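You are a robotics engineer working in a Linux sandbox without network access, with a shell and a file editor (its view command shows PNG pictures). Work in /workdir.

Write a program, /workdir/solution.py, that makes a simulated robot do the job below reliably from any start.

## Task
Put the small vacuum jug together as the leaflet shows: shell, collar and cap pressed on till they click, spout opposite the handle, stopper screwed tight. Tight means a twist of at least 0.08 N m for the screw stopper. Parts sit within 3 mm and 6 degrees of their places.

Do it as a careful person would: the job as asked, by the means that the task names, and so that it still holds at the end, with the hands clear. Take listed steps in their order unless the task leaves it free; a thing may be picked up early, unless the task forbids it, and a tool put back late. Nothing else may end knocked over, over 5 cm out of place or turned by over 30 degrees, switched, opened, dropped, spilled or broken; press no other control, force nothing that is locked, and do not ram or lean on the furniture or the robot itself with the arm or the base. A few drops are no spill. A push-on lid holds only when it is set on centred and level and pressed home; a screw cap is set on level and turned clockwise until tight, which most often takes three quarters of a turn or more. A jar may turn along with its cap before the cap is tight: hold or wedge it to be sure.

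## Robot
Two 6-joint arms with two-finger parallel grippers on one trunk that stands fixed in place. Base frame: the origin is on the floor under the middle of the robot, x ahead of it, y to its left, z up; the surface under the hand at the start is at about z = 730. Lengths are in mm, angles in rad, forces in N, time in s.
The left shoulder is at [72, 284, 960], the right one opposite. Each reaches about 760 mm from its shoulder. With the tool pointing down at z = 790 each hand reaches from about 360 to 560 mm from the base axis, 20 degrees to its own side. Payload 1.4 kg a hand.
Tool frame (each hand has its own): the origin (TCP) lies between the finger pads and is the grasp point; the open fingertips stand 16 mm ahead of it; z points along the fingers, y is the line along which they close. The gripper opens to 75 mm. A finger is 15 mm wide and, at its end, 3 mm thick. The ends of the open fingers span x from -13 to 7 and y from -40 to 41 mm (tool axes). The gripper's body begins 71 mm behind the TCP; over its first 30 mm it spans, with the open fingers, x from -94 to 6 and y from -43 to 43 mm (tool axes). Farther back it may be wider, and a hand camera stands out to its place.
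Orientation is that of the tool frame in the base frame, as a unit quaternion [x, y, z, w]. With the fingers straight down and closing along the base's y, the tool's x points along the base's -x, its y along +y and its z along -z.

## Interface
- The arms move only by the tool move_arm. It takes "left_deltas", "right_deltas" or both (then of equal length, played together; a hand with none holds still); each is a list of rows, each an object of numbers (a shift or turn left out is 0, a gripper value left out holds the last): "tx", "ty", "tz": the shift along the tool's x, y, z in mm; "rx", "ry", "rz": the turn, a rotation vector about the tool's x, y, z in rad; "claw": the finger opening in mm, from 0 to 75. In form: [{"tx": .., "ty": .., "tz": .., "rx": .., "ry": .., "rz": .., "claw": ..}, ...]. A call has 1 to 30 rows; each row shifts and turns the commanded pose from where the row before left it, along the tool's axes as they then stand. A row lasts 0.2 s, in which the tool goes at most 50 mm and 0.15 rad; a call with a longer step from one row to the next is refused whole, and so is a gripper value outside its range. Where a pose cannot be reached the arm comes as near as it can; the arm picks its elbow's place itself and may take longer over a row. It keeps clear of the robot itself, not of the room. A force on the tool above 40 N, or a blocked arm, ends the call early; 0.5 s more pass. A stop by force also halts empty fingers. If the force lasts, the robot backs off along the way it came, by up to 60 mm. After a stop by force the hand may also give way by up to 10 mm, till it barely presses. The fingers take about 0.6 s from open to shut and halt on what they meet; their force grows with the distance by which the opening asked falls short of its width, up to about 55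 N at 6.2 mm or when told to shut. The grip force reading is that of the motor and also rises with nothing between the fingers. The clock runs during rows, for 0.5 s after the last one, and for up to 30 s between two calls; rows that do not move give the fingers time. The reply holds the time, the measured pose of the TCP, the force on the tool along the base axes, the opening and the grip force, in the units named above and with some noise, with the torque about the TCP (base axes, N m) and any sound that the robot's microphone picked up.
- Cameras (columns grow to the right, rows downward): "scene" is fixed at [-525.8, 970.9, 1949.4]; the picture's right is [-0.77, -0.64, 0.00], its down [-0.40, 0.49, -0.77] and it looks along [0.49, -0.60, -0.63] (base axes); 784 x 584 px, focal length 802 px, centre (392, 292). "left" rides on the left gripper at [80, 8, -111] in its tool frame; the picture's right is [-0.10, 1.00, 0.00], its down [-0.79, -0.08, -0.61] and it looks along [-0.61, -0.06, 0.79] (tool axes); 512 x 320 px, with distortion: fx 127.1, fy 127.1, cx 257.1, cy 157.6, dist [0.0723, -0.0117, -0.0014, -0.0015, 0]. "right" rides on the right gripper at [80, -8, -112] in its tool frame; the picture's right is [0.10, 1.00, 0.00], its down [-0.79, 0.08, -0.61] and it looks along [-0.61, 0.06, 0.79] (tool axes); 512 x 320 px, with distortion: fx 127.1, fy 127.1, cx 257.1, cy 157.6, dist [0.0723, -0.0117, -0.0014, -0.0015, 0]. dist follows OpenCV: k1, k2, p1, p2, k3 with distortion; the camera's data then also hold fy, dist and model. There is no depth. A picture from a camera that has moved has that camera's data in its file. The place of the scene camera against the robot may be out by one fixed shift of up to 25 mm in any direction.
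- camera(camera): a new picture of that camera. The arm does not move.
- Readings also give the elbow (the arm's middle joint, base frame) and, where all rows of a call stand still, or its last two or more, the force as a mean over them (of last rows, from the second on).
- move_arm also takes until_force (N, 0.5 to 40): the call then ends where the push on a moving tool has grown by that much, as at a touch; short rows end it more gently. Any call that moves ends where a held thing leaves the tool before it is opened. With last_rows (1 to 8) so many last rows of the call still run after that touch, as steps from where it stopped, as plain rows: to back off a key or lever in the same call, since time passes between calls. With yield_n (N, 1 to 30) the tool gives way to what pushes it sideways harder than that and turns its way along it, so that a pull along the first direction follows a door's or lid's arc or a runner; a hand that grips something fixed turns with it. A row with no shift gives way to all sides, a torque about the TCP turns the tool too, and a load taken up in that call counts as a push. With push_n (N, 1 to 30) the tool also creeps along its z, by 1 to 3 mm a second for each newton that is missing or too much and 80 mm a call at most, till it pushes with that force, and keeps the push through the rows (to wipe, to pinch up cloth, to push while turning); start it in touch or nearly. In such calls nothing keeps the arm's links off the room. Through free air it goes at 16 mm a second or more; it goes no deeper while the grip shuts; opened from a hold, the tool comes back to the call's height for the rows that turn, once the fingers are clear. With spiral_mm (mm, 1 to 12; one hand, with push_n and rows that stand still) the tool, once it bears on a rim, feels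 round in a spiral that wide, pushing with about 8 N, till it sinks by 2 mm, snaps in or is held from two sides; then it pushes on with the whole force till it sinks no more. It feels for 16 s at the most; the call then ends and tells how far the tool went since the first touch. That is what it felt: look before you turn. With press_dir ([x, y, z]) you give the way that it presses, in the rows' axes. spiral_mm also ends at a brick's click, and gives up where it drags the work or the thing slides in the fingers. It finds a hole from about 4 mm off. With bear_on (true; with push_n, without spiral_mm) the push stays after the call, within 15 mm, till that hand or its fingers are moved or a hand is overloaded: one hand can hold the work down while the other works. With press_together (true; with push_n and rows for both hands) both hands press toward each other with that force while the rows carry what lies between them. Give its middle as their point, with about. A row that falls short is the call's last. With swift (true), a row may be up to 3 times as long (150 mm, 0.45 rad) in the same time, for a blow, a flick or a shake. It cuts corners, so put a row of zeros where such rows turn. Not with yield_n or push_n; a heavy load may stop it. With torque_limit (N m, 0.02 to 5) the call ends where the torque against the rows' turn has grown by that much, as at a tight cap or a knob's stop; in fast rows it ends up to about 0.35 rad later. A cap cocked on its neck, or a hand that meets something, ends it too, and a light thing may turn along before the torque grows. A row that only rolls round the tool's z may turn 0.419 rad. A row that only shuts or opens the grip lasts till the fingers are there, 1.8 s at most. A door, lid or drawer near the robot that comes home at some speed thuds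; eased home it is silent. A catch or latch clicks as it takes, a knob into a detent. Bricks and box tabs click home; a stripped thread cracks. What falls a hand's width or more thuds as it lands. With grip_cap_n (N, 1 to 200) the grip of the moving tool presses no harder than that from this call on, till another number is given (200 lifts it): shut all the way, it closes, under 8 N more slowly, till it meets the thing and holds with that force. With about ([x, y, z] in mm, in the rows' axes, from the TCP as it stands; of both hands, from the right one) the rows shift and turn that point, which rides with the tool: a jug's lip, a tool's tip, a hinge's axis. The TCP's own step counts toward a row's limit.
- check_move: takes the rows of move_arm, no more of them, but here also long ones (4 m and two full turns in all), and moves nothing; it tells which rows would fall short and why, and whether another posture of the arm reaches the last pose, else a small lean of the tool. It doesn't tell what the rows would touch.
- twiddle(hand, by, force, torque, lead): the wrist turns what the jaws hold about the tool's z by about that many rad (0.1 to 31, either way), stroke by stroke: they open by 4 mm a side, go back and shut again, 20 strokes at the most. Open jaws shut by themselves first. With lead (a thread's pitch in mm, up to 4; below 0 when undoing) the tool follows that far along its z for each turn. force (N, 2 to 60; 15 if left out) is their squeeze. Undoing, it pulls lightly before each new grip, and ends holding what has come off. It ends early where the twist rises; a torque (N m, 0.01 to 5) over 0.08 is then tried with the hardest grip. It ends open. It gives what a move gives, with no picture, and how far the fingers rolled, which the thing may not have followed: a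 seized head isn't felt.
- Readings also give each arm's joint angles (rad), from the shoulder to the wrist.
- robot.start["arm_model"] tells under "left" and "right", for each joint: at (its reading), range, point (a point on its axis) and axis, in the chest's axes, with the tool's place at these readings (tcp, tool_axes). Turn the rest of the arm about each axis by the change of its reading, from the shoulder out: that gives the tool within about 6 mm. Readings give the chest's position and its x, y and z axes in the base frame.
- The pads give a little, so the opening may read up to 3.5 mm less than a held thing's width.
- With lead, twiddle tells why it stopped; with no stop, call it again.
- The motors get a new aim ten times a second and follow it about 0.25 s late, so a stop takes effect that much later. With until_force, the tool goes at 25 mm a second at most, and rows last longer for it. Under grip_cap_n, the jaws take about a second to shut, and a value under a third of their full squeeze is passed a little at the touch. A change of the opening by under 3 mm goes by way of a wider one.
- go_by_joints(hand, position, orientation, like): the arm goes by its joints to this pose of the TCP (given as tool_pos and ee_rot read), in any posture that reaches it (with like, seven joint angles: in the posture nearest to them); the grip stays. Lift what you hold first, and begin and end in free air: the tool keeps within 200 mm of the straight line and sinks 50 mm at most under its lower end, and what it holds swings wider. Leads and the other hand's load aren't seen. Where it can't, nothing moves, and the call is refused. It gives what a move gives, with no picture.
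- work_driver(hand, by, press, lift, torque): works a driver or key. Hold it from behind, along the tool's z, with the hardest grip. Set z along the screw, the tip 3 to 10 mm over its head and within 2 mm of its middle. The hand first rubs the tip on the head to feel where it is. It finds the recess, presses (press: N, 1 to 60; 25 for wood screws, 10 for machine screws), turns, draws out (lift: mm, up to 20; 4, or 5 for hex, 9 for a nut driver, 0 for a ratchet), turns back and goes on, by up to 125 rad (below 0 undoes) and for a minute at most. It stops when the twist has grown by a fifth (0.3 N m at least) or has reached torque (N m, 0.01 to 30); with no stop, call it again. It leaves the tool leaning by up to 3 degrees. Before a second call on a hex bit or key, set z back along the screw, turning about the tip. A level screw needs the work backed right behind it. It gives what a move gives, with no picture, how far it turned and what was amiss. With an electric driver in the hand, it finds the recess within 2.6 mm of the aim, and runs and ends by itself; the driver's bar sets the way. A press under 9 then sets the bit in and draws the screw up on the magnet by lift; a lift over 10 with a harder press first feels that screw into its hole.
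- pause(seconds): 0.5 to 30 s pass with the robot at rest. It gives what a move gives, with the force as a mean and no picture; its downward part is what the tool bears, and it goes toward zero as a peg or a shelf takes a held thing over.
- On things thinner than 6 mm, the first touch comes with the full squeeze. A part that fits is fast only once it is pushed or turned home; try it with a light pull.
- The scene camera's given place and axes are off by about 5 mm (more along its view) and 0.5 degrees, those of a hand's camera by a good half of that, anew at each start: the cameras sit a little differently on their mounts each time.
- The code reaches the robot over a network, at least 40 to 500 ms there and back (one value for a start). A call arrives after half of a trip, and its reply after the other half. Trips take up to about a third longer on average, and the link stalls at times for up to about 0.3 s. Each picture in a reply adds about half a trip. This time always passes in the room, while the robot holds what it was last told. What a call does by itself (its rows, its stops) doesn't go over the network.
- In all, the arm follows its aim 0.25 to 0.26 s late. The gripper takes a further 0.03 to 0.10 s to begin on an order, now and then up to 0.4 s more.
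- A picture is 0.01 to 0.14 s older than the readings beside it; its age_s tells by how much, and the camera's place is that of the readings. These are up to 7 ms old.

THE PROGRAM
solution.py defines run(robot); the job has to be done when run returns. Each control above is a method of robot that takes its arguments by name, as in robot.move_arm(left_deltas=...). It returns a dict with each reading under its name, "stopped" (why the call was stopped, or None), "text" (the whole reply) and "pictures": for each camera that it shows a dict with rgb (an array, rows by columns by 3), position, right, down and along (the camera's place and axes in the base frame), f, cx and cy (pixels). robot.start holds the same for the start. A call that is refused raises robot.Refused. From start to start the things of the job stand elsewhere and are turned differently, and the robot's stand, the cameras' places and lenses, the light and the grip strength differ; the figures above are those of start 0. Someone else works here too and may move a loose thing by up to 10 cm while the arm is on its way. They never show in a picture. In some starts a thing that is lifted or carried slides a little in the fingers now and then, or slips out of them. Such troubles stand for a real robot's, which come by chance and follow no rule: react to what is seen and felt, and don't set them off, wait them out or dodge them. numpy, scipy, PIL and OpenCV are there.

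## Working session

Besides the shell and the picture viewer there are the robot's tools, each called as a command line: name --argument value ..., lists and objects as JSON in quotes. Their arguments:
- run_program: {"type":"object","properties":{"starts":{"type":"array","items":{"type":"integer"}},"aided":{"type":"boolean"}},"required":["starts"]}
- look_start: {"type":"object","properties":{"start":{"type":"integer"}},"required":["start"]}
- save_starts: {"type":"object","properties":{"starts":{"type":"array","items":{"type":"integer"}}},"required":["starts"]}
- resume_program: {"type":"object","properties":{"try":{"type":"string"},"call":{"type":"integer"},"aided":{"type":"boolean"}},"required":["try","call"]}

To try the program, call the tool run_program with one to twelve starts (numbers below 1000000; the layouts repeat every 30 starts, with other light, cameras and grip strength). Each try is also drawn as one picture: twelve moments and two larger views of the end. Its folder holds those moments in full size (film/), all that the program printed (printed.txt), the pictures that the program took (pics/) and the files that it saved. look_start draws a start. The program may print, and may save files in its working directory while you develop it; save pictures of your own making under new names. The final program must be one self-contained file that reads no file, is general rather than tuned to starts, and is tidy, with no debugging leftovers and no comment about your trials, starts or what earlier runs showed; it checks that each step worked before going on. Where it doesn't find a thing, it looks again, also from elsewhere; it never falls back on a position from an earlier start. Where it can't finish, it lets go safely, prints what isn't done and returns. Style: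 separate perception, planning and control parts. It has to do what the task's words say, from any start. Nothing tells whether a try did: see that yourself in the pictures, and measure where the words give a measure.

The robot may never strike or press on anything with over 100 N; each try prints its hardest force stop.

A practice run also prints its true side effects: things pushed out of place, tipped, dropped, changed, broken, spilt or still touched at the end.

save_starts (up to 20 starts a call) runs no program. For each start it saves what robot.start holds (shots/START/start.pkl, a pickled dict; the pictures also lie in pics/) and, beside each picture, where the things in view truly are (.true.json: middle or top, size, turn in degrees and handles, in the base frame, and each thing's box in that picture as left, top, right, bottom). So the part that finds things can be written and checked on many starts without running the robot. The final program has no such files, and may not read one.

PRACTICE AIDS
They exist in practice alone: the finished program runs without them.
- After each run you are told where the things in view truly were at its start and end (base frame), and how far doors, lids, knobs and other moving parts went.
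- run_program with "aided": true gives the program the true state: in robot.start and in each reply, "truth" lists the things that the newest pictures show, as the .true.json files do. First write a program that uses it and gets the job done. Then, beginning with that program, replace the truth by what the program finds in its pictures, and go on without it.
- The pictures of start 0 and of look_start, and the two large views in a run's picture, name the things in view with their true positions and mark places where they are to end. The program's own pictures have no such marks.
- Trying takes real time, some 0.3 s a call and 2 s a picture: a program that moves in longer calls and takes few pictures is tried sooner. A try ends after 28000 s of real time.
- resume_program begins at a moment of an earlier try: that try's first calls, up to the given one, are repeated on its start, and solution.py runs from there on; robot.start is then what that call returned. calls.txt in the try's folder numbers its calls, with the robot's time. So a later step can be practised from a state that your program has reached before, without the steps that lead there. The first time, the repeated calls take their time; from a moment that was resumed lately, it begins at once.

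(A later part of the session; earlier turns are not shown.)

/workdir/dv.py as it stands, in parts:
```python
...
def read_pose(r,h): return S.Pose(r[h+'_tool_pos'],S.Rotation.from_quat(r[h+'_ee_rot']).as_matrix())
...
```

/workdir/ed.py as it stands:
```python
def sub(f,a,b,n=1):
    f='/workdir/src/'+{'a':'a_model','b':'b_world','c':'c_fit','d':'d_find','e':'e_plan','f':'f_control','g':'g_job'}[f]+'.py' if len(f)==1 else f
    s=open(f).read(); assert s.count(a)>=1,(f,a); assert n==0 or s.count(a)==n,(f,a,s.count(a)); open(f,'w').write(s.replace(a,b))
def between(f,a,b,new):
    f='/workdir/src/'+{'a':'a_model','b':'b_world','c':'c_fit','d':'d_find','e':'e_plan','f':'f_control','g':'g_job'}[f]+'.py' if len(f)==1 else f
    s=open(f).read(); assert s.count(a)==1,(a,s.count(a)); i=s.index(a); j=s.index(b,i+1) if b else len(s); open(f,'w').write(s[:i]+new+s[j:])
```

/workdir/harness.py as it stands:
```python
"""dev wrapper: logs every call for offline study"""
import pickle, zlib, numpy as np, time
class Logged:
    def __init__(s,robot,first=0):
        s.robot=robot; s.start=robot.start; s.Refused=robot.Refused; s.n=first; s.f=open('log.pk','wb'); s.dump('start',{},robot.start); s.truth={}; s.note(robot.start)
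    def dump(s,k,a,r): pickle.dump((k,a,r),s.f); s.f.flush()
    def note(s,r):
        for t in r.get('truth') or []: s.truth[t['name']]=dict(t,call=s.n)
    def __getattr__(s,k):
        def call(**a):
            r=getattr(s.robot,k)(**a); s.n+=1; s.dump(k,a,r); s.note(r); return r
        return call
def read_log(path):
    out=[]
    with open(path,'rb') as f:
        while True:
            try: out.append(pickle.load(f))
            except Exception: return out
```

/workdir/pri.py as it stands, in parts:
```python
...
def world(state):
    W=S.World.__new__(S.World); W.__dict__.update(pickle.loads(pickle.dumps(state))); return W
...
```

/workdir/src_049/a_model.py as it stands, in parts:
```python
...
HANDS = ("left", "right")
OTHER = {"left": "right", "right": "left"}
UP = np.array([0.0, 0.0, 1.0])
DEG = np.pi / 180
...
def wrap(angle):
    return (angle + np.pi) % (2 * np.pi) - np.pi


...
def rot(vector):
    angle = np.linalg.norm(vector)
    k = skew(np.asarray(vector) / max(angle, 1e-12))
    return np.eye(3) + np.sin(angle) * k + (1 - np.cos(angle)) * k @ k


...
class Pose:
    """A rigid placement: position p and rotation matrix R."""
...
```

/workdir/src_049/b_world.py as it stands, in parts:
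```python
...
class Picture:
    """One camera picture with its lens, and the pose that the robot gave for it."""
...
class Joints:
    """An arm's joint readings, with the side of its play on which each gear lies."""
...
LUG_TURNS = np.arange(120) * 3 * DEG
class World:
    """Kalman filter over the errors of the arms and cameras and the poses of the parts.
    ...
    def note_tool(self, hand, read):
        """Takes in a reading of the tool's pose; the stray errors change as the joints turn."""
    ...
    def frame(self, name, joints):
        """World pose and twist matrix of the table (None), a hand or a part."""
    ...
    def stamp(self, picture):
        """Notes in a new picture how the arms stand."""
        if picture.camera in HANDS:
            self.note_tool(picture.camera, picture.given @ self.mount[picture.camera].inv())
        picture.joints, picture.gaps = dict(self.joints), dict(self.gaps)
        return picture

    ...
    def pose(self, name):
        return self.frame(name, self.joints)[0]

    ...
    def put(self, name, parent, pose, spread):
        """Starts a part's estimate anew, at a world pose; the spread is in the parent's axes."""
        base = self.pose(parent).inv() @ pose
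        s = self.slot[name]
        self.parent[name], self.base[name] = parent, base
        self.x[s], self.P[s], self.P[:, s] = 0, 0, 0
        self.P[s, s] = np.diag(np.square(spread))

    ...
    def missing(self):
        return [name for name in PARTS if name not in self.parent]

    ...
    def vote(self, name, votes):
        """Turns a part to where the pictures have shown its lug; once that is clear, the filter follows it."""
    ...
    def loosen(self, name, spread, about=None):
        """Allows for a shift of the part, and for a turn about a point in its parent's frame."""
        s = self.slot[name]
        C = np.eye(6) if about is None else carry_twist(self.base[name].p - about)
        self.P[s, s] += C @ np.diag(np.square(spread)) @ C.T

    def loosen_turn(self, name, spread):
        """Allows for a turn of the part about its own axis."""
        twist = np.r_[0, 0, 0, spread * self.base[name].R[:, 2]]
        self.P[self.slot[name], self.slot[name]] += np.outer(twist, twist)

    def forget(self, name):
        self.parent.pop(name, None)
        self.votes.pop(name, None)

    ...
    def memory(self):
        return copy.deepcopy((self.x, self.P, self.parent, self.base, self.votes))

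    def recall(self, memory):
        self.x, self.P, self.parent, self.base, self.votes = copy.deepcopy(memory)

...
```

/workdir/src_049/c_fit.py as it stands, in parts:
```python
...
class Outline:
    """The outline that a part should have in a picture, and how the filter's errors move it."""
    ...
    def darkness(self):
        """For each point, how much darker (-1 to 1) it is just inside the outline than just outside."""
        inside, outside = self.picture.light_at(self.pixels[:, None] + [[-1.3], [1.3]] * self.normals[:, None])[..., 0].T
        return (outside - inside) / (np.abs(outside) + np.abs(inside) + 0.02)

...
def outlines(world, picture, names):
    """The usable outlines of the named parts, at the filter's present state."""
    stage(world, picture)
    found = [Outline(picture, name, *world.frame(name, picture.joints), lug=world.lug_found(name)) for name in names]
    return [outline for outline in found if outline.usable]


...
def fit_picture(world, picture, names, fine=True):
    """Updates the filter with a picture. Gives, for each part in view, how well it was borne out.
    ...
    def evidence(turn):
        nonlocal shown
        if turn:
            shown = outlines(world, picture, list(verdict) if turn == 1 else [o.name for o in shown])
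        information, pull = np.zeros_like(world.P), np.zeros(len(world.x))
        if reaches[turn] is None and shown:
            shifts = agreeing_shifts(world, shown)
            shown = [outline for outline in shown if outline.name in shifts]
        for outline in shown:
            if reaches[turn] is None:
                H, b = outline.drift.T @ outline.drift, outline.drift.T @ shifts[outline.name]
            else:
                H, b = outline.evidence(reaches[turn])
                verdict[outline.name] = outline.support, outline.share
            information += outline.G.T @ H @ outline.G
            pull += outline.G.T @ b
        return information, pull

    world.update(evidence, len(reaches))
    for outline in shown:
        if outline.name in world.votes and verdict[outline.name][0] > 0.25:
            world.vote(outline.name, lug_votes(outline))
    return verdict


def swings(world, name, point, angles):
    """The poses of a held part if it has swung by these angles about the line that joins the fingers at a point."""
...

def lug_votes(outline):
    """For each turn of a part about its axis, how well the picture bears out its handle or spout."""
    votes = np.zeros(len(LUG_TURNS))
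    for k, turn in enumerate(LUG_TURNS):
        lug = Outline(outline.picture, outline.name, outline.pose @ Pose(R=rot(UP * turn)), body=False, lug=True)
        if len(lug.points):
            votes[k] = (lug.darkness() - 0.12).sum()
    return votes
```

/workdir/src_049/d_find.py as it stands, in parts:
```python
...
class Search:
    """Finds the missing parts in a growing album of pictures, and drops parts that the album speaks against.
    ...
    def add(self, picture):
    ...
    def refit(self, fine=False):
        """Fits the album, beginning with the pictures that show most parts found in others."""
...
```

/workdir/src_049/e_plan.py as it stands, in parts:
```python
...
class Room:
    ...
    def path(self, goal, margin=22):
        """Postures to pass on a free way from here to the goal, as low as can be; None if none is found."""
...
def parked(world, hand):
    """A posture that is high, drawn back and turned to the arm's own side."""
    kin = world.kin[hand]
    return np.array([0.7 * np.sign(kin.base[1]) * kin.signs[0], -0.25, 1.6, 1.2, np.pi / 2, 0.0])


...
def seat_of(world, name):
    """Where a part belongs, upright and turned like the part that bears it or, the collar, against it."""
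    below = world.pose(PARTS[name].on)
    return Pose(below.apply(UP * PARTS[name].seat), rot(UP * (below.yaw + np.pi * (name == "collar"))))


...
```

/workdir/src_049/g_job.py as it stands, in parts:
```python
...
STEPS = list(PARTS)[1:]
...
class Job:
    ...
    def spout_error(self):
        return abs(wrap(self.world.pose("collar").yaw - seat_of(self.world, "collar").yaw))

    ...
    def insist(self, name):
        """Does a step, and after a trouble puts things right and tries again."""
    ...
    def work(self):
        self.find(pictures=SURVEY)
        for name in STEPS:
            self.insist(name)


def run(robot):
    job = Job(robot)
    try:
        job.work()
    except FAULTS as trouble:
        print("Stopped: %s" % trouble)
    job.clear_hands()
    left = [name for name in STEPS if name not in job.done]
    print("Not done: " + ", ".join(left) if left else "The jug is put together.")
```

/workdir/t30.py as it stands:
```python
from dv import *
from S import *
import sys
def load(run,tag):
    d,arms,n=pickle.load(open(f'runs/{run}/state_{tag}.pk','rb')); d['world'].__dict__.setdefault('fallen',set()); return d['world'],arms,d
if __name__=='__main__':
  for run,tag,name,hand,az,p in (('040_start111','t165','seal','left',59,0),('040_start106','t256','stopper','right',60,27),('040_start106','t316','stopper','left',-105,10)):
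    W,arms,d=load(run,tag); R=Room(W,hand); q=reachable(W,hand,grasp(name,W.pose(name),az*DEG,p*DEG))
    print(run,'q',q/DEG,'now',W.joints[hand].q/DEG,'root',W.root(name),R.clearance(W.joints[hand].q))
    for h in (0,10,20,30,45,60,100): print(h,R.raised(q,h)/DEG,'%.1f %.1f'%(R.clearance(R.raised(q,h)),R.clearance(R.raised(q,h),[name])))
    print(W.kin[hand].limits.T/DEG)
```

View /workdir/v.png

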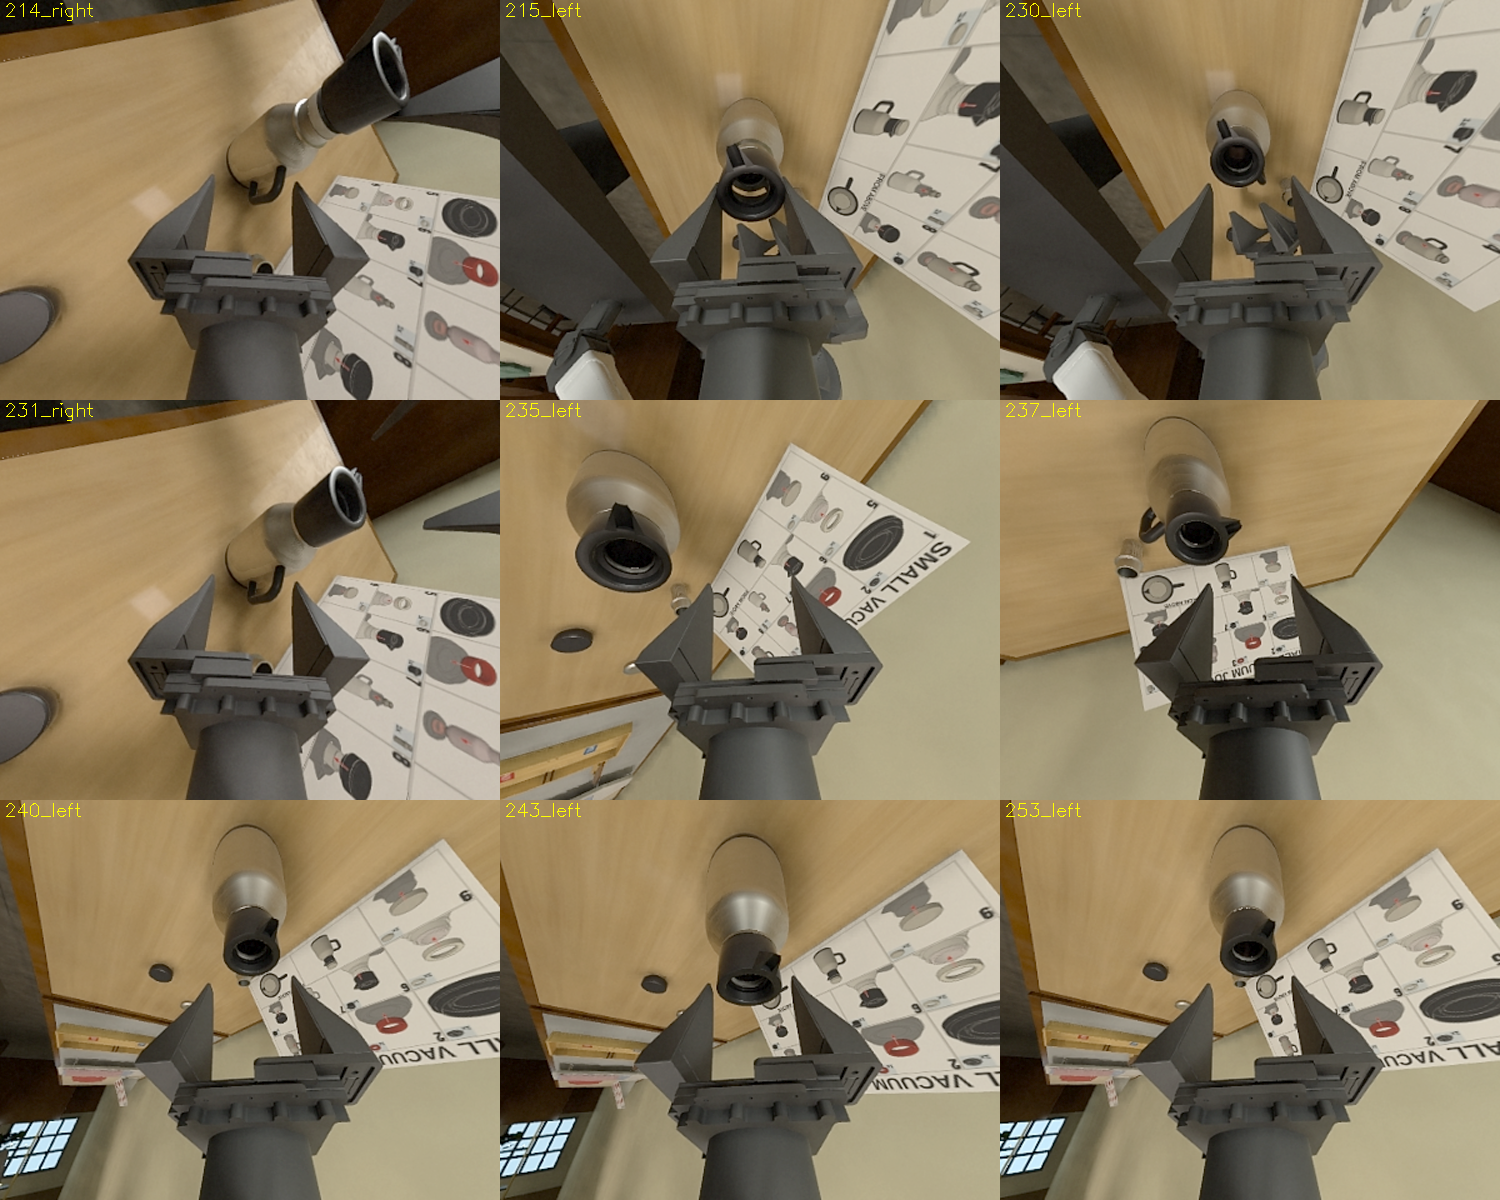

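save_starts --starts '[303,304,306]'

```text
shots/303: start.pkl, pics/000_scene.true.json, pics/000_right.true.json, pics/000_left.true.json
shots/304: start.pkl, pics/000_scene.true.json, pics/000_right.true.json, pics/000_left.true.json
shots/306: start.pkl, pics/000_scene.true.json, pics/000_right.true.json, pics/000_left.true.json
```

```bash
cd /workdir; cat > t70.py <<'E'
from t30 import *
import json,glob
def pics(run):
    for f in sorted(glob.glob(f'runs/{run}/pics/*.png')):
        n,cam=f.split('/')[-1][:-4].split('_'); d=json.load(open(f[:-4]+'.json')); d['rgb']=cv2.imread(f)[...,::-1].copy(); yield int(n),cam,d
def boot(run,upto):
    start=pickle.load(open(f'shots/{run.split("start")[1]}/start.pkl','rb')); W=World(start); s=Search(W); P=list(pics(run))
    for n,cam,d in P:
        if 0<n<=upto:
            if cam in HANDS: W.joints[OTHER[cam]]=Joints(parked(W,OTHER[cam]))
            s.add(W.stamp(Picture(cam,d)))
    s.refit(fine=True); return W,P
if __name__=='__main__':
    W,P=boot('049_start303',25); print(W.missing(),W.pose('foot').p)
    for n in ('buffer','liner','shell','seal','collar','infuser','stopper','cap'): W.forget(n)
    f=W.pose('foot'); W.put('shell','foot',Pose(f.p+12*UP,rot(UP*(115+180)*DEG)),[.5,.5,.3,.005,.005,.1]); ims=[]
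    for n,cam,d in P:
        if n<158 or cam=='scene': continue
        if n==230: W.put('collar','shell',seat_of(W,'collar'),[1,1,1,.02,.02,.1])
        W.joints[OTHER[cam]]=Joints(parked(W,OTHER[cam])); p=W.stamp(Picture(cam,d)); W.loosen('foot',[.3,.3,0,0,0,0])
        o=''
        fit_picture(W,p,list(W.parent))
        for name in ('shell','collar'):
            for ol in outlines(W,p,[name] if name in W.parent else []):
                mem=W.memory(); W.loosen_turn(name,5*DEG)
                if name=='shell' and 'collar' in W.parent: W.forget('collar')
                for _ in range(2): v=fit_picture(W,p,list(W.parent))
                G=W.frame(name,W.joints)[1][5]; vt=lug_votes(ol); k=vt.argmax()
                o+=' %s %.1f+-%.1f (vote %.0f at %.0f)'%(name,wrap(W.pose(name).yaw-np.pi*(name=='shell'))/DEG,np.sqrt(G@W.P@G)/DEG,vt[k],wrap(ol.pose.yaw+LUG_TURNS[k]-np.pi*(name=='shell'))/DEG); W.recall(mem)
        for name in ('shell','collar'):
            if name in W.parent: W.loosen_turn(name,1*DEG)
        if o: print(n,cam,o,flush=True)
E
OMP_NUM_THREADS=1 python t70.py
```

```text
[] [442.26  96.48 729.92]
158 left  shell 115.9+-0.7 (vote 9 at 116)
159 right  shell 114.6+-0.9 (vote 49 at 116)
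164 left  shell 115.3+-0.7 (vote 15 at 118)
168 left  shell 115.9+-0.7 (vote 4 at 119)
172 left  shell 116.0+-0.7 (vote 17 at 119)
176 right  shell 116.7+-0.8 (vote 45 at 116)
177 left  shell 115.8+-0.7 (vote 8 at 116)
179 right  shell 117.1+-0.8 (vote 47 at 117)
180 left  shell 115.6+-0.7 (vote 7 at 116)
185 right  shell 116.2+-0.8 (vote 45 at 116)
186 left  shell 115.6+-0.7 (vote 6 at 116)
191 left  shell 115.9+-0.7 (vote 10 at 116)
192 right  shell 117.0+-0.8 (vote 47 at 116)
197 left  shell 114.0+-1.0 (vote 3 at 22)
200 left  shell 115.1+-5.2 (vote 1 at 16)
205 left  shell 112.5+-1.3 (vote 2 at 52)
209 right  shell 114.7+-0.7 (vote 26 at 115)
210 left  shell 115.9+-0.7 (vote 7 at 62)
214 right  shell 115.2+-0.7 (vote 25 at 115)
215 left  shell 115.6+-0.8 (vote 4 at 52)
230 left  shell 116.2+-0.7 (vote 10 at 116) collar 113.3+-1.2 (vote 5 at 107)
231 right  shell 114.8+-0.7 (vote 25 at 115) collar 111.2+-2.1 (vote 0 at 131)
235 left  shell 114.4+-0.7 (vote 1 at 130) collar 106.6+-1.0 (vote 3 at 105)
237 left  shell 116.2+-0.7 (vote 19 at 115) collar 105.1+-0.8 (vote 11 at 107)
240 left  shell 114.2+-0.8 (vote 5 at 163) collar 104.6+-0.9 (vote 4 at 105)
243 left  shell 114.3+-5.2 (vote 7 at 163) collar 105.2+-1.1 (vote 3 at -15)
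253 left  shell 112.9+-0.9 (vote 5 at 163) collar 106.4+-0.9 (vote 3 at -62)
260 left  shell 118.2+-0.8 (vote 20 at 119)
272 right  shell 116.7+-0.8 (vote 48 at 116) collar 106.1+-1.3 (vote 9 at 106)
273 left  shell 115.6+-0.7 (vote 5 at 116) collar 106.4+-1.0 (vote 8 at 106)
279 right  shell 116.6+-0.8 (vote 49 at 116) collar 106.0+-1.2 (vote 9 at 106)
280 left  shell 115.2+-0.7 (vote 6 at 116) collar 106.2+-0.9 (vote 8 at 106)
286 right  shell 116.4+-0.8 (vote 50 at 116) collar 106.0+-1.3 (vote 9 at 106)
287 left  shell 115.9+-0.7 (vote 6 at 116) collar 105.7+-1.0 (vote 10 at 106)
291 left  shell 115.8+-0.7 (vote 7 at 116) collar 106.3+-0.9 (vote 9 at 106)
292 right  shell 116.4+-0.8 (vote 50 at 116) collar 106.2+-1.3 (vote 9 at 106)
310 right  shell 115.8+-0.7 (vote 25 at 116) collar 108.4+-1.0 (vote 1 at -129)
311 left  shell 116.0+-0.7 (vote 6 at 116) collar 105.9+-0.9 (vote 9 at 106)
314 right  shell 121.3+-0.9 (vote 22 at 116) collar 103.8+-1.4 (vote 1 at -129)
315 left  shell 115.8+-0.7 (vote 6 at 116) collar 105.8+-1.0 (vote 8 at 109)
324 left  shell 116.1+-0.7 (vote 6 at 116) collar 106.7+-1.0 (vote 9 at 106)
325 right  shell 120.9+-0.7 (vote 23 at 116) collar 106.1+-5.2 (vote 1 at -128)
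330 left  shell 115.9+-0.7 (vote 5 at 176) collar 106.4+-0.9 (vote 8 at 106)
331 right  shell 115.1+-0.8 (vote 37 at 116) collar 106.9+-1.0 (vote 1 at -40)
335 left  shell 116.1+-0.7 (vote 30 at 116) collar 107.4+-0.9 (vote 5 at 2)
336 right  shell 114.3+-0.7 (vote 36 at 115) collar 107.0+-1.1 (vote 1 at -43)
361 left  shell 115.4+-0.7 (vote 28 at 115) collar 107.1+-0.9 (vote 6 at 107)
362 right  shell 114.0+-0.7 (vote 37 at 115) collar 107.4+-1.0 (vote 1 at -61)
387 left  shell 115.3+-0.7 (vote 27 at 115) collar 107.1+-0.9 (vote 5 at 107)
388 right  shell 113.8+-0.7 (vote 37 at 115) collar 107.2+-1.0 (vote 0 at -157)
410 left  shell 113.8+-0.7 (vote 27 at 115) collar 107.0+-0.9 (vote 6 at 107)
411 right  shell 113.9+-0.7 (vote 37 at 114) collar 106.9+-1.0 (vote 0 at 20)
462 left  shell 114.5+-0.7 (vote 8 at 108) collar 99.6+-0.9 (vote 10 at 100)
463 right  shell 118.5+-1.1 (vote 32 at 106) collar 102.0+-1.0 (vote 0 at -158)
480 left  shell 114.4+-5.4 (vote 4 at 151) collar 102.8+-5.9 (vote 3 at 1)
481 right  shell 116.4+-0.7 (vote 13 at 108) collar 98.1+-0.9 (vote 7 at 6)
483 left  shell 113.6+-5.2 (vote 3 at 150) collar 98.7+-5.3 (vote 6 at -15)
484 right  shell 116.8+-0.7 (vote 14 at 108) collar 98.1+-1.0 (vote 8 at 5)
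496 right  shell 113.9+-1.0 (vote 5 at -156) collar 99.6+-1.0 (vote 1 at -3)
497 left  shell 113.8+-5.2 (vote 3 at 153) collar 99.2+-5.3 (vote 1 at 9)
```

```bash
cd /workdir; python - <<'E'
import json,glob,numpy as np
run='runs/049_start303'
names=[f.split('/')[-1][:-5] for f in sorted(glob.glob(run+'/pics/*.json'))][3:]
calls=[l.split() for l in open(run+'/calls.txt')]; k=0; last=0
for c in calls:
    o=''
    if c[3]=='camera':
        n=names[k]; k+=1; d=json.load(open(f'{run}/pics/{n}.json')); o='%s %s right az %.1f along %s'%(n,d['position'],np.degrees(np.arctan2(d['right'][1],d['right'][0])),d['along'])
    if 182<int(c[0])<222: print(c[0],c[3],'%.1f'%(float(c[1])-last),o)
    last=float(c[1])
E
```

```text
183 move_arm 3.5 
184 move_arm 1.8 
185 move_arm 3.5 
186 move_arm 3.6 
187 move_arm 1.7 
188 move_arm 2.8 
189 move_arm 1.4 
190 move_arm 1.5 
191 move_arm 4.1 
192 camera 0.2 230_left [437.1, 175.1, 1077.9] right az 1.4 along [0.086, -0.6105, -0.7873]
193 camera 0.5 231_right [423.0, -85.2, 995.6] right az 42.2 along [0.2275, 0.4814, -0.8465]
194 move_arm 7.3 
195 move_arm 3.1 
196 camera 0.3 235_left [420.5, 186.4, 1062.2] right az 40.2 along [0.7066, -0.3918, -0.5892]
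197 move_arm 3.8 
198 camera 0.3 237_left [338.2, 110.7, 1060.6] right az 91.4 along [0.8451, 0.1503, -0.5132]
199 move_arm 2.3 
200 move_arm 2.6 
201 camera 0.3 240_left [353.2, 182.5, 1042.9] right az 44.1 along [0.6127, -0.6057, -0.5077]
202 move_arm 2.8 
203 move_arm 3.7 
204 camera 0.2 243_left [354.3, 183.6, 1000.5] right az 44.2 along [0.6165, -0.6069, -0.5016]
205 move_arm 4.0 
206 move_arm 3.6 
207 move_arm 2.5 
208 move_arm 2.7 
209 move_arm 2.8 
210 move_arm 1.3 
211 move_arm 1.5 
212 move_arm 3.4 
213 camera 0.2 253_left [352.6, 181.0, 1039.7] right az 45.7 along [0.6291, -0.5896, -0.5067]
214 camera 0.6 254_scene [225.3, 800.1, 1432.6] right az -169.7 along [0.1323, -0.7254, -0.6755]
215 move_arm 3.5 
216 move_arm 5.7 
217 camera 0.2 257_left [416.3, -11.8, 901.6] right az 72.3 along [0.9166, -0.2849, -0.2804]
218 move_arm 2.3 
219 move_arm 3.6 
220 camera 0.3 260_left [415.2, -9.4, 865.9] right az 72.7 along [0.9182, -0.279, -0.2812]
221 move_arm 3.9 
```

```bash
cd /workdir; cat > t71.py <<'E'
"""vote profiles of the handle round the true yaw, from logged runs"""
from t30 import *
from harness import read_log
import glob,os
out=[]; T=np.arange(-10,11)*3*DEG
S_=sys.modules['S']
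for d in sorted(glob.glob('runs/04[56]_start*'))[int(sys.argv[1])::2]:
    if not os.path.exists(d+'/state_pre_infuser.pk'): continue
    dd,arms,n=pickle.load(open(d+'/state_pre_seal.pk','rb')); end=pickle.load(open(d+'/state_pre_infuser.pk','rb'))[2]; W=dd['world']; W.fallen={}; L=read_log(d+'/log.pk')
    W.forget('seal'); W.forget('collar'); ty=None
    for k in range(1,min(end,n+130)):
        r=L[k][2]
        for t in r.get('truth') or []:
            if NAMES.get(t['name'])=='shell': ty=(t['yaw']+180)*DEG
        if k<=n: continue
        if 'left_tool_pos' in r:
            for h in HANDS: W.note_tool(h,read_pose(r,h)); W.gaps[h]=r[h+'_finger_gap']
        if L[k][0]=='camera':
            cam=L[k][1]['camera']; p=W.stamp(Picture(cam,r['pictures'][cam])); W.loosen('foot',[.3,.3,0,0,0,0]); v=fit_picture(W,p,list(W.parent))
            if v.get('shell',[0])[0]>0.25:
                o=outlines(W,p,['shell'])
                if o:
                    P=o[0].pose; e=wrap(ty-P.yaw); prof=[]
                    for a in T:
                        lug=Outline(p,'shell',P@Pose(R=rot(UP*(e+a))),body=False,lug=True); prof.append((lug.darkness()-.12).sum() if len(lug.points) else 0)
                    out.append((d[5:],k,cam,e/DEG,np.array(prof)))
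pickle.dump(out,open(f'votes{sys.argv[1]}.pk','wb'))
E
export OMP_NUM_THREADS=1; time (python t71.py 0 & python t71.py 1; wait); python - <<'E'
import pickle,numpy as np
V=pickle.load(open('/workdir/votes0.pk','rb'))+pickle.load(open('/workdir/votes1.pk','rb')); print(len(V))
import collections
R=collections.defaultdict(list)
for d,k,cam,e,p in V: R[d].append(e)
print({d[-3:]:round(float(np.median(e)),1) for d,e in R.items()})
for thr,ratio,add in (10,1.2,3),(12,1.3,3),(15,1.3,3),(15,1.15,3),(20,1.15,2):
    def trig(p,c):
        w=p[c-5:c+6]; b=w.argmax(); return (b-5) if w[b]>max(thr,ratio*w[5]+add) and abs(b-5)>=2 else 0
    print(thr,ratio,add,'false',[(d[-3:],k,trig(p,10)) for d,k,cam,e,p in V if trig(p,10)][:8],'| runs caught',[ (off*3,len({d for d,k,cam,e,p in V if trig(p,10+off) and abs(trig(p,10+off)+off)<=1}),sum(1 for d,k,cam,e,p in V if trig(p,10+off) and abs(trig(p,10+off)+off)>1)) for off in(-4,-3,-2,2,3,4)],len(R))
E
```

```text
574
{'150': -0.5, '152': -0.4, '154': 1.0, '157': -0.7, '159': -0.8, '161': -0.6, '163': -0.1, '165': 0.8, '167': -0.7, '169': -0.6, '171': 0.7, '173': -0.4, '151': -0.4, '153': -0.4, '155': -0.0, '158': 1.1, '160': 0.6, '162': 0.3, '164': -0.6, '166': -0.8, '168': 0.2, '170': -0.4, '172': 0.0, '174': -0.9}
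10 1.2 3 false [('153', 129, np.int64(2))] | runs caught [(-12, 24, 0), (-9, 24, 1), (-6, 24, 1), (6, 24, 0), (9, 24, 0), (12, 24, 1)] 24
12 1.3 3 false [('153', 129, np.int64(2))] | runs caught [(-12, 24, 0), (-9, 24, 1), (-6, 24, 1), (6, 24, 0), (9, 24, 0), (12, 24, 1)] 24
15 1.3 3 false [] | runs caught [(-12, 24, 0), (-9, 24, 0), (-6, 24, 0), (6, 24, 0), (9, 24, 0), (12, 24, 0)] 24
15 1.15 3 false [] | runs caught [(-12, 24, 0), (-9, 24, 0), (-6, 24, 0), (6, 24, 0), (9, 24, 0), (12, 24, 0)] 24
20 1.15 2 false [] | runs caught [(-12, 21, 0), (-9, 21, 0), (-6, 21, 0), (6, 21, 0), (9, 21, 0), (12, 21, 0)] 24
real	1m7.169s
user	2m5.129s
sys	0m3.687s
```

```bash
cd /workdir; cat > e1.py <<'E'
from ed import *
sub('c','''    for outline in shown:
        if outline.name in world.votes and verdict[outline.name][0] > 0.25:
            world.vote(outline.name, lug_votes(outline))
    return verdict
''','''    for outline in shown:
        if verdict[outline.name][0] > 0.25:
            if outline.name in world.votes:
                world.vote(outline.name, lug_votes(outline))
            elif outline.name == "shell":
                check_handle(world, outline)
    return verdict


def check_handle(world, outline):
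    """The handle's outline may cling to the wrong edge: turns the shell if its handle clearly shows a little aside."""
    turns = np.arange(-5, 6) * 3 * DEG
    votes = lug_votes(outline, turns)
    best = turns[votes.argmax()]
    if abs(best) > 4 * DEG and votes.max() > max(15, 1.3 * votes[len(turns) // 2] + 3):
        world.turn("shell", best)
        world.loosen_turn("shell", 3 * DEG)
''')
sub('c','''def lug_votes(outline):
    """For each turn of a part about its axis, how well the picture bears out its handle or spout."""
    votes = np.zeros(len(LUG_TURNS))
    for k, turn in enumerate(LUG_TURNS):
''','''def lug_votes(outline, turns=LUG_TURNS):
    """For each turn of a part about its axis, how well the picture bears out its handle or spout."""
    votes = np.zeros(len(turns))
    for k, turn in enumerate(turns):
''')
sub('g','''        for name in STEPS:
            self.insist(name)
''','''        for name in STEPS:
            self.insist(name)

    def unfinished(self):
        askew = "collar" in self.done and self.spout_error() > 6 * DEG
        return [name for name in STEPS if name not in self.done] + ["spout opposite the handle"] * int(askew)
''')
sub('g','''    left = [name for name in STEPS if name not in job.done]
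''','''    left = job.unfinished()
''')
E
python e1.py; sed -n '/^\[1[6-9]\]/,/^\[28\]/p' runs/048_start216/out.txt | cut -c1-170 | head -40; for d in runs/0*_start{6,36,66,96,126,156}; do [ -f $d/out.txt ] && grep -H -A22 "MOVE stopper" $d/out.txt | head -24 | cut -c1-190; done | tail -75
```

```text
[16]   look left foot 0.80/1.0  
[16]   look right foot 0.81/1.0  
[16]   look right foot 0.83/1.0  
[16]   look left foot 0.80/1.0  
[16]   look right foot 0.87/1.0  
[16]   look left foot 0.85/1.0  
[16]   look scene foot 0.96/1.0  
[16] #found foo:3 buf:3 lin:3 she:2 sea:4 col:3 inf:5 sto:3 cap:5
[16] #layout 6
[17]   look scene stop 0.99/1.0 foot 0.96/1.0  | true [740.0 -96.0] z730-757 t0 err [0.8 -3.1 0.4]
[17] MOVE stopper right pitch 65 az 15 [740.8 -99.1 729.9] -> [740.8 -99.1 729.9]
[18] take/grip/fingers r [266.6 -47.9 971.2] F [2.1 2.3 2.4] gap 75.0  
[19] grip/go/travel r [722.5 -105.5 791.0] F [-9.7 -1.7 1.4] gap 75.0  
[20] grip/go/travel r [725.0 -104.2 793.2] F [-7.1 -1.4 2.3] gap 75.0  
[21]   look right stop 0.81/1.0 foot 0.67/0.4  | true [740.0 -96.0] z730-757 t0 err [1.6 -3.2 0.4]
[22] take/grip r [723.0 -104.5 760.9] F [-1.5 -0.8 1.7] gap 75.0  
[23] grip/settle/sway r [727.8 -103.7 763.3] F [-4.3 -0.8 0.4] gap 75.0  
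[24]   look right stop 0.75/1.0 foot 0.62/0.5  | true [740.0 -96.0] z730-757 t0 err [1.5 -2.8 0.5]
[25] grip/settle/sway r [719.5 -105.4 742.4] F [7.7 1.0 -2.7] gap 75.0  
[26] grip/settle/sway r [725.1 -102.5 754.3] F [1.3 0.1 -0.3] gap 75.0  
[27] take/grip/fingers r [725.3 -102.4 754.6] F [-0.5 0.2 -0.2] gap 0.2  
[27] #RIG failed )
    ~~~~~~~~~^^^^^^^^^^^^
  File "/workdir/src/g_job.py", line 187, in grip
    self.feel_hold(name, hand)
    ~~~~~~~~~~~~~~^^^^^^^^^^^^
  File "/workdir/src/g_job.py", line 99, in feel_hold
    raise Trouble("the fingers do not hold the %s" % name)
S.Trouble: the fingers do not hold the stopper

[27] STATE fell_stopper t=101 cpu=18 rss=367
[28] recover/free_hands/relax l [268.6 479.5 1105.6] F [-0.3 -1.3 -2.7] gap 75.0  
runs/043_start6/out.txt:[20] MOVE stopper right pitch 53 az 16 [741.7 -103.8 729.7] -> [741.7 -103.8 729.7]
runs/043_start6/out.txt-[20] #FAIL a pose is out of the right arm's reach  stop(740,-96 z730-757 y158 t0)
runs/043_start6/out.txt-[21] recover/free_hands/relax l [453.8 194.4 815.5] F [0.4 0.8 0.3] gap 75.0  
runs/043_start6/out.txt-[22] recover/free_hands/fingers l [453.4 194.5 815.3] F [-0.2 0.3 0.1] gap 75.0  
runs/043_start6/out.txt-[23] recover/free_hands/relax r [269.7 -492.5 1102.5] F [0.6 -0.2 0.6] gap 75.0  
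runs/043_start6/out.txt-[24] recover/free_hands/fingers r [269.7 -492.5 1102.5] F [0.2 0.3 0.7] gap 75.0  
runs/043_start6/out.txt-[27]   look left foot 0.83/1.0 stop 0.70/0.7  | true [740.0 -96.0] z730-757 t0 err [0.1 -6.9 0.4]
runs/043_start6/out.txt-[27]   look scene stop 0.83/1.0  | true [740.0 -96.0] z730-757 t0 err [0.8 -7.9 0.3]
runs/043_start6/out.txt-[27]   look right stop 0.68/0.7  | true [740.0 -96.0] z730-757 t0 err [0.8 -7.9 0.3]
runs/043_start6/out.txt-[27] #found foo:7 buf:7 lin:6 she:5 sea:5 col:5 inf:7 sto:7 cap:7
runs/043_start6/out.txt-[27] #recovered foo:7 buf:7 lin:6 she:5 sea:5 col:5 inf:7 sto:7 cap:7
runs/043_start6/out.txt-[27] #TRY stopper 59 None
runs/043_start6/out.txt:[27] MOVE stopper right pitch 59 az 16 [740.8 -103.9 729.8] -> [740.8 -103.9 729.8]
runs/043_start6/out.txt-[28] take/grip/fingers r [269.6 -492.6 1102.5] F [0.2 -0.1 -0.5] gap 75.0  
runs/043_start6/out.txt-[29] grip/go/travel r [720.4 -204.0 861.3] F [-10.7 -1.8 -0.3] gap 75.0  
runs/043_start6/out.txt-[30] grip/go/travel r [725.6 -104.3 791.1] F [-7.3 -1.9 1.6] gap 75.0  
runs/043_start6/out.txt-[31]   look right foot 0.66/0.5 stop 0.80/1.0  | true [740.0 -96.0] z730-757 t0 err [2.9 -8.3 0.3]
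runs/043_start6/out.txt-[32] take/grip/line r [730.2 -106.3 758.5] F [-6.9 -1.5 1.7] gap 75.0  
runs/043_start6/out.txt-[33] grip/settle/sway r [729.3 -107.4 752.3] F [-2.0 0.5 -0.9] gap 75.0  
runs/043_start6/out.txt-[34]   look right foot 0.72/0.5 stop 0.84/1.0  | true [740.0 -96.0] z730-757 t0 err [2.2 -8.1 0.4]
runs/043_start6/out.txt-[35] grip/settle/sway r [732.2 -106.7 754.7] F [-0.9 -0.3 1.0] gap 75.0  
runs/043_start6/out.txt-[36] take/grip/fingers r [733.0 -106.6 757.0] F [3.6 0.9 -1.1] gap 52.2  
runs/043_start6/out.txt-[37] take r [728.4 -107.9 772.9] F [-0.8 0.4 -2.9] gap 52.2  
runs/043_start6/out.txt-[38]   look right foot 0.71/0.5 stop 0.82/0.9  pinch[-10.6 -2.8 23.9] | true [737.0 -97.0] z749-777 t1 err [1.3 -8.4 0.4]
runs/044_start126/out.txt:[292] MOVE stopper right pitch 59 az 15 [740.9 -102.3 729.7] -> [393.4 34.8 909.6]
runs/044_start126/out.txt-[293] take/grip/fingers r [395.3 38.1 974.3] F [-0.6 0.0 -0.6] gap 74.9  
runs/044_start126/out.txt-[294] grip/go/travel r [729.0 -107.7 799.1] F [-9.9 -3.0 1.7] gap 74.9  
runs/044_start126/out.txt-[295]   look right stop 0.78/1.0  | true [740.0 -96.0] z730-757 t0 err [1.2 -5.5 0.2]
runs/044_start126/out.txt-[296] take/grip/line r [732.8 -105.4 769.8] F [-5.4 -1.9 2.0] gap 74.9  
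runs/044_start126/out.txt-[297] grip/settle/sway r [730.2 -105.8 757.5] F [-5.4 -2.1 0.6] gap 74.9  
runs/044_start126/out.txt-[298]   look right stop 0.79/1.0  | true [740.0 -96.0] z730-757 t0 err [1.4 -5.8 0.2]
runs/044_start126/out.txt-[299] grip/settle/sway r [733.2 -103.9 757.8] F [-3.9 -0.9 0.0] gap 74.9  
runs/044_start126/out.txt-[300] grip/settle/sway r [728.1 -105.6 747.1] F [-0.2 -0.3 0.3] gap 74.9  
runs/044_start126/out.txt-[301] grip/settle/sway r [730.4 -104.7 752.8] F [4.5 1.0 -0.7] gap 74.9  
runs/044_start126/out.txt-[302] take/grip/fingers r [730.2 -104.5 752.6] F [5.1 1.0 -0.5] gap 52.1  
runs/044_start126/out.txt-[303] insist/step/take r [731.4 -103.8 783.8] F [9.8 3.4 -2.8] gap 52.1  
runs/044_start126/out.txt-[304]   look right stop 0.88/0.9  pinch[-11.9 -2.6 24.2] | true [741.0 -95.0] z760-787 t0 err [2.6 -6.1 0.8]
runs/044_start126/out.txt-[305] bring/go/travel r [426.3 28.2 975.1] F [4.8 4.2 0.0] gap 52.1  
runs/044_start126/out.txt-[306] bring/go/travel r  off[0.1 1.2 33.5] lean[0.3 0.4] F [4.1 3.3 0.6] gap 52.1  
runs/044_start126/out.txt-[307] watch/<genexpr>/travel l  off[-0.4 1.1 33.3] lean[0.3 0.4] F [0.3 -0.3 1.8] gap 74.9  
runs/044_start126/out.txt-[308]   look left infu 0.71/0.2 stop 0.65/0.9 coll 0.80/0.8 shel 0.83/0.4  off[-0.8 0.3 33.7] lean[-0.5 -0.1] pinch[-10.7 -2.2 24.0] | true [392.0 41.0] z941-969 t1
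runs/044_start126/out.txt-[309]   look right infu 0.85/0.4 stop 0.81/1.0 coll 0.76/0.8 shel 0.65/0.2  off[-0.8 0.5 33.4] lean[-0.1 -0.0] pinch[-10.9 -2.4 23.9] | true [392.0 41.0] z941-969 t
runs/044_start126/out.txt-[310] thread/tap/sway r  off[-2.5 -0.1 27.3] lean[-0.2 -0.3] F [0.0 -0.2 -1.9] gap 52.1  
runs/044_start126/out.txt-[311]   look left stop 0.60/0.9 coll 0.79/0.8 shel 0.86/0.4  off[-2.4 -0.1 27.3] lean[-0.5 -0.5] pinch[-10.8 -2.3 24.0] | true [390.0 40.0] z935-963 t1 err [0.8 -5.
runs/044_start126/out.txt-[312]   look right infu 0.86/0.2 stop 0.77/1.0 coll 0.77/0.8 shel 0.71/0.2  off[-2.3 0.0 27.2] lean[-0.2 -0.3] pinch[-10.9 -2.4 24.0] | true [390.0 40.0] z935-963 t
runs/044_start126/out.txt-[313] thread/tap/sway r  off[0.1 1.6 31.0] lean[-0.8 -0.8] F [-0.7 -0.2 -0.7] gap 52.1  
runs/044_start126/out.txt-[314] thread/tap/sway r  off[1.0 1.1 30.1] lean[-0.8 -0.7] F [0.8 1.6 -1.2] gap 52.1  
```

```bash
cd /workdir; python - <<'E'
import json,glob,numpy as np
run='runs/049_start306'
names=[f.split('/')[-1][:-5] for f in sorted(glob.glob(run+'/pics/*.json'))][3:]
calls=[l.split() for l in open(run+'/calls.txt')]; k=0; last=0
for c in calls:
    o=''
    if c[3]=='camera':
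        n=names[k]; k+=1; d=json.load(open(f'{run}/pics/{n}.json')); o='%s %s right az %.1f along %s'%(n,d['position'],np.degrees(np.arctan2(d['right'][1],d['right'][0])),d['along'])
    if 365<int(c[0])<440 and o: print(c[0],c[3],'%.1f'%(float(c[1])-last),o)
    last=float(c[1])
E
```

```text
373 camera 0.1 417_scene [148.9, -706.4, 1861.6] right az -20.5 along [0.2132, 0.5703, -0.7933]
374 camera 0.7 418_left [351.5, 222.2, 974.1] right az 79.1 along [0.7485, -0.4758, -0.4618]
375 camera 0.6 419_right [604.3, -141.7, 776.3] right az 108.2 along [0.9489, 0.3143, 0.0312]
376 camera 0.4 420_right [604.3, -141.7, 776.3] right az 108.2 along [0.9489, 0.3143, 0.0311]
377 camera 2.9 421_left [351.6, 222.2, 974.2] right az 79.1 along [0.7488, -0.4759, -0.4613]
378 camera 6.0 422_scene [148.9, -706.4, 1861.6] right az -20.5 along [0.2132, 0.5703, -0.7933]
382 camera 0.2 426_scene [148.9, -706.4, 1861.6] right az -20.5 along [0.2132, 0.5703, -0.7933]
383 camera 14.5 427_scene [148.9, -706.4, 1861.6] right az -20.5 along [0.2132, 0.5703, -0.7933]
386 camera 0.1 430_right [632.4, -108.0, 881.3] right az 32.1 along [0.826, -0.3846, -0.412]
388 camera 0.2 432_right [687.6, -238.2, 839.1] right az 144.5 along [0.4446, 0.8874, 0.1216]
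391 camera 0.2 435_right [605.9, -53.3, 853.6] right az 0.9 along [0.7991, -0.5546, -0.232]
396 camera 0.2 440_scene [148.9, -706.4, 1861.6] right az -20.5 along [0.2132, 0.5703, -0.7933]
397 camera 0.8 441_left [167.7, 404.7, 1155.4] right az 125.6 along [0.7679, 0.571, -0.2905]
398 camera 0.3 442_right [606.3, -53.4, 854.2] right az 1.0 along [0.7996, -0.5549, -0.2299]
399 camera 0.4 443_right [606.3, -53.4, 854.2] right az 1.0 along [0.7996, -0.5549, -0.2299]
400 camera 4.6 444_left [167.7, 404.8, 1155.4] right az 125.7 along [0.7677, 0.5713, -0.2902]
401 camera 0.6 445_scene [148.9, -706.4, 1861.6] right az -20.5 along [0.2132, 0.5703, -0.7933]
404 camera 0.2 448_scene [148.9, -706.4, 1861.6] right az -20.5 along [0.2132, 0.5703, -0.7933]
406 camera 0.2 450_left [229.7, 370.0, 1038.9] right az 102.7 along [0.8681, 0.2071, -0.4513]
408 camera 0.1 452_left [368.7, 287.9, 1064.7] right az 32.7 along [0.4084, -0.6429, -0.648]
410 camera 0.2 454_left [159.9, 102.7, 1029.5] right az 62.8 along [0.8193, -0.4112, -0.3995]
413 camera 0.2 457_right [227.3, -360.5, 1043.4] right az 76.4 along [0.8425, -0.2224, -0.4907]
415 camera 0.2 459_right [365.5, -281.7, 1071.2] right az 146.0 along [0.3953, 0.6071, -0.6894]
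417 camera 0.2 461_right [160.7, -101.5, 1030.9] right az 116.1 along [0.8208, 0.3748, -0.4309]
418 camera 4.2 462_scene [148.9, -706.4, 1861.6] right az -20.5 along [0.2132, 0.5703, -0.7933]
421 camera 0.1 465_right [650.2, -85.4, 893.3] right az 13.3 along [0.7561, -0.4539, -0.4715]
423 camera 0.2 467_right [683.8, -224.0, 857.9] right az 163.4 along [0.3501, 0.9318, -0.0963]
426 camera 0.1 470_right [640.5, -15.4, 863.5] right az -5.3 along [0.5284, -0.8312, -0.1732]
431 camera 0.2 475_scene [148.9, -706.4, 1861.6] right az -20.5 along [0.2132, 0.5703, -0.7933]
432 camera 0.7 476_left [168.6, 404.1, 1154.2] right az 125.8 along [0.766, 0.5732, -0.291]
433 camera 0.3 477_right [640.0, -15.2, 863.8] right az -5.3 along [0.5292, -0.8308, -0.1721]
434 camera 0.4 478_right [640.0, -15.1, 863.8] right az -5.3 along [0.5292, -0.8308, -0.1721]
435 camera 4.9 479_scene [148.9, -706.4, 1861.6] right az -20.5 along [0.2132, 0.5703, -0.7933]
437 camera 0.2 481_right [632.3, -82.5, 888.7] right az -11.9 along [0.6743, -0.5953, -0.4368]
```

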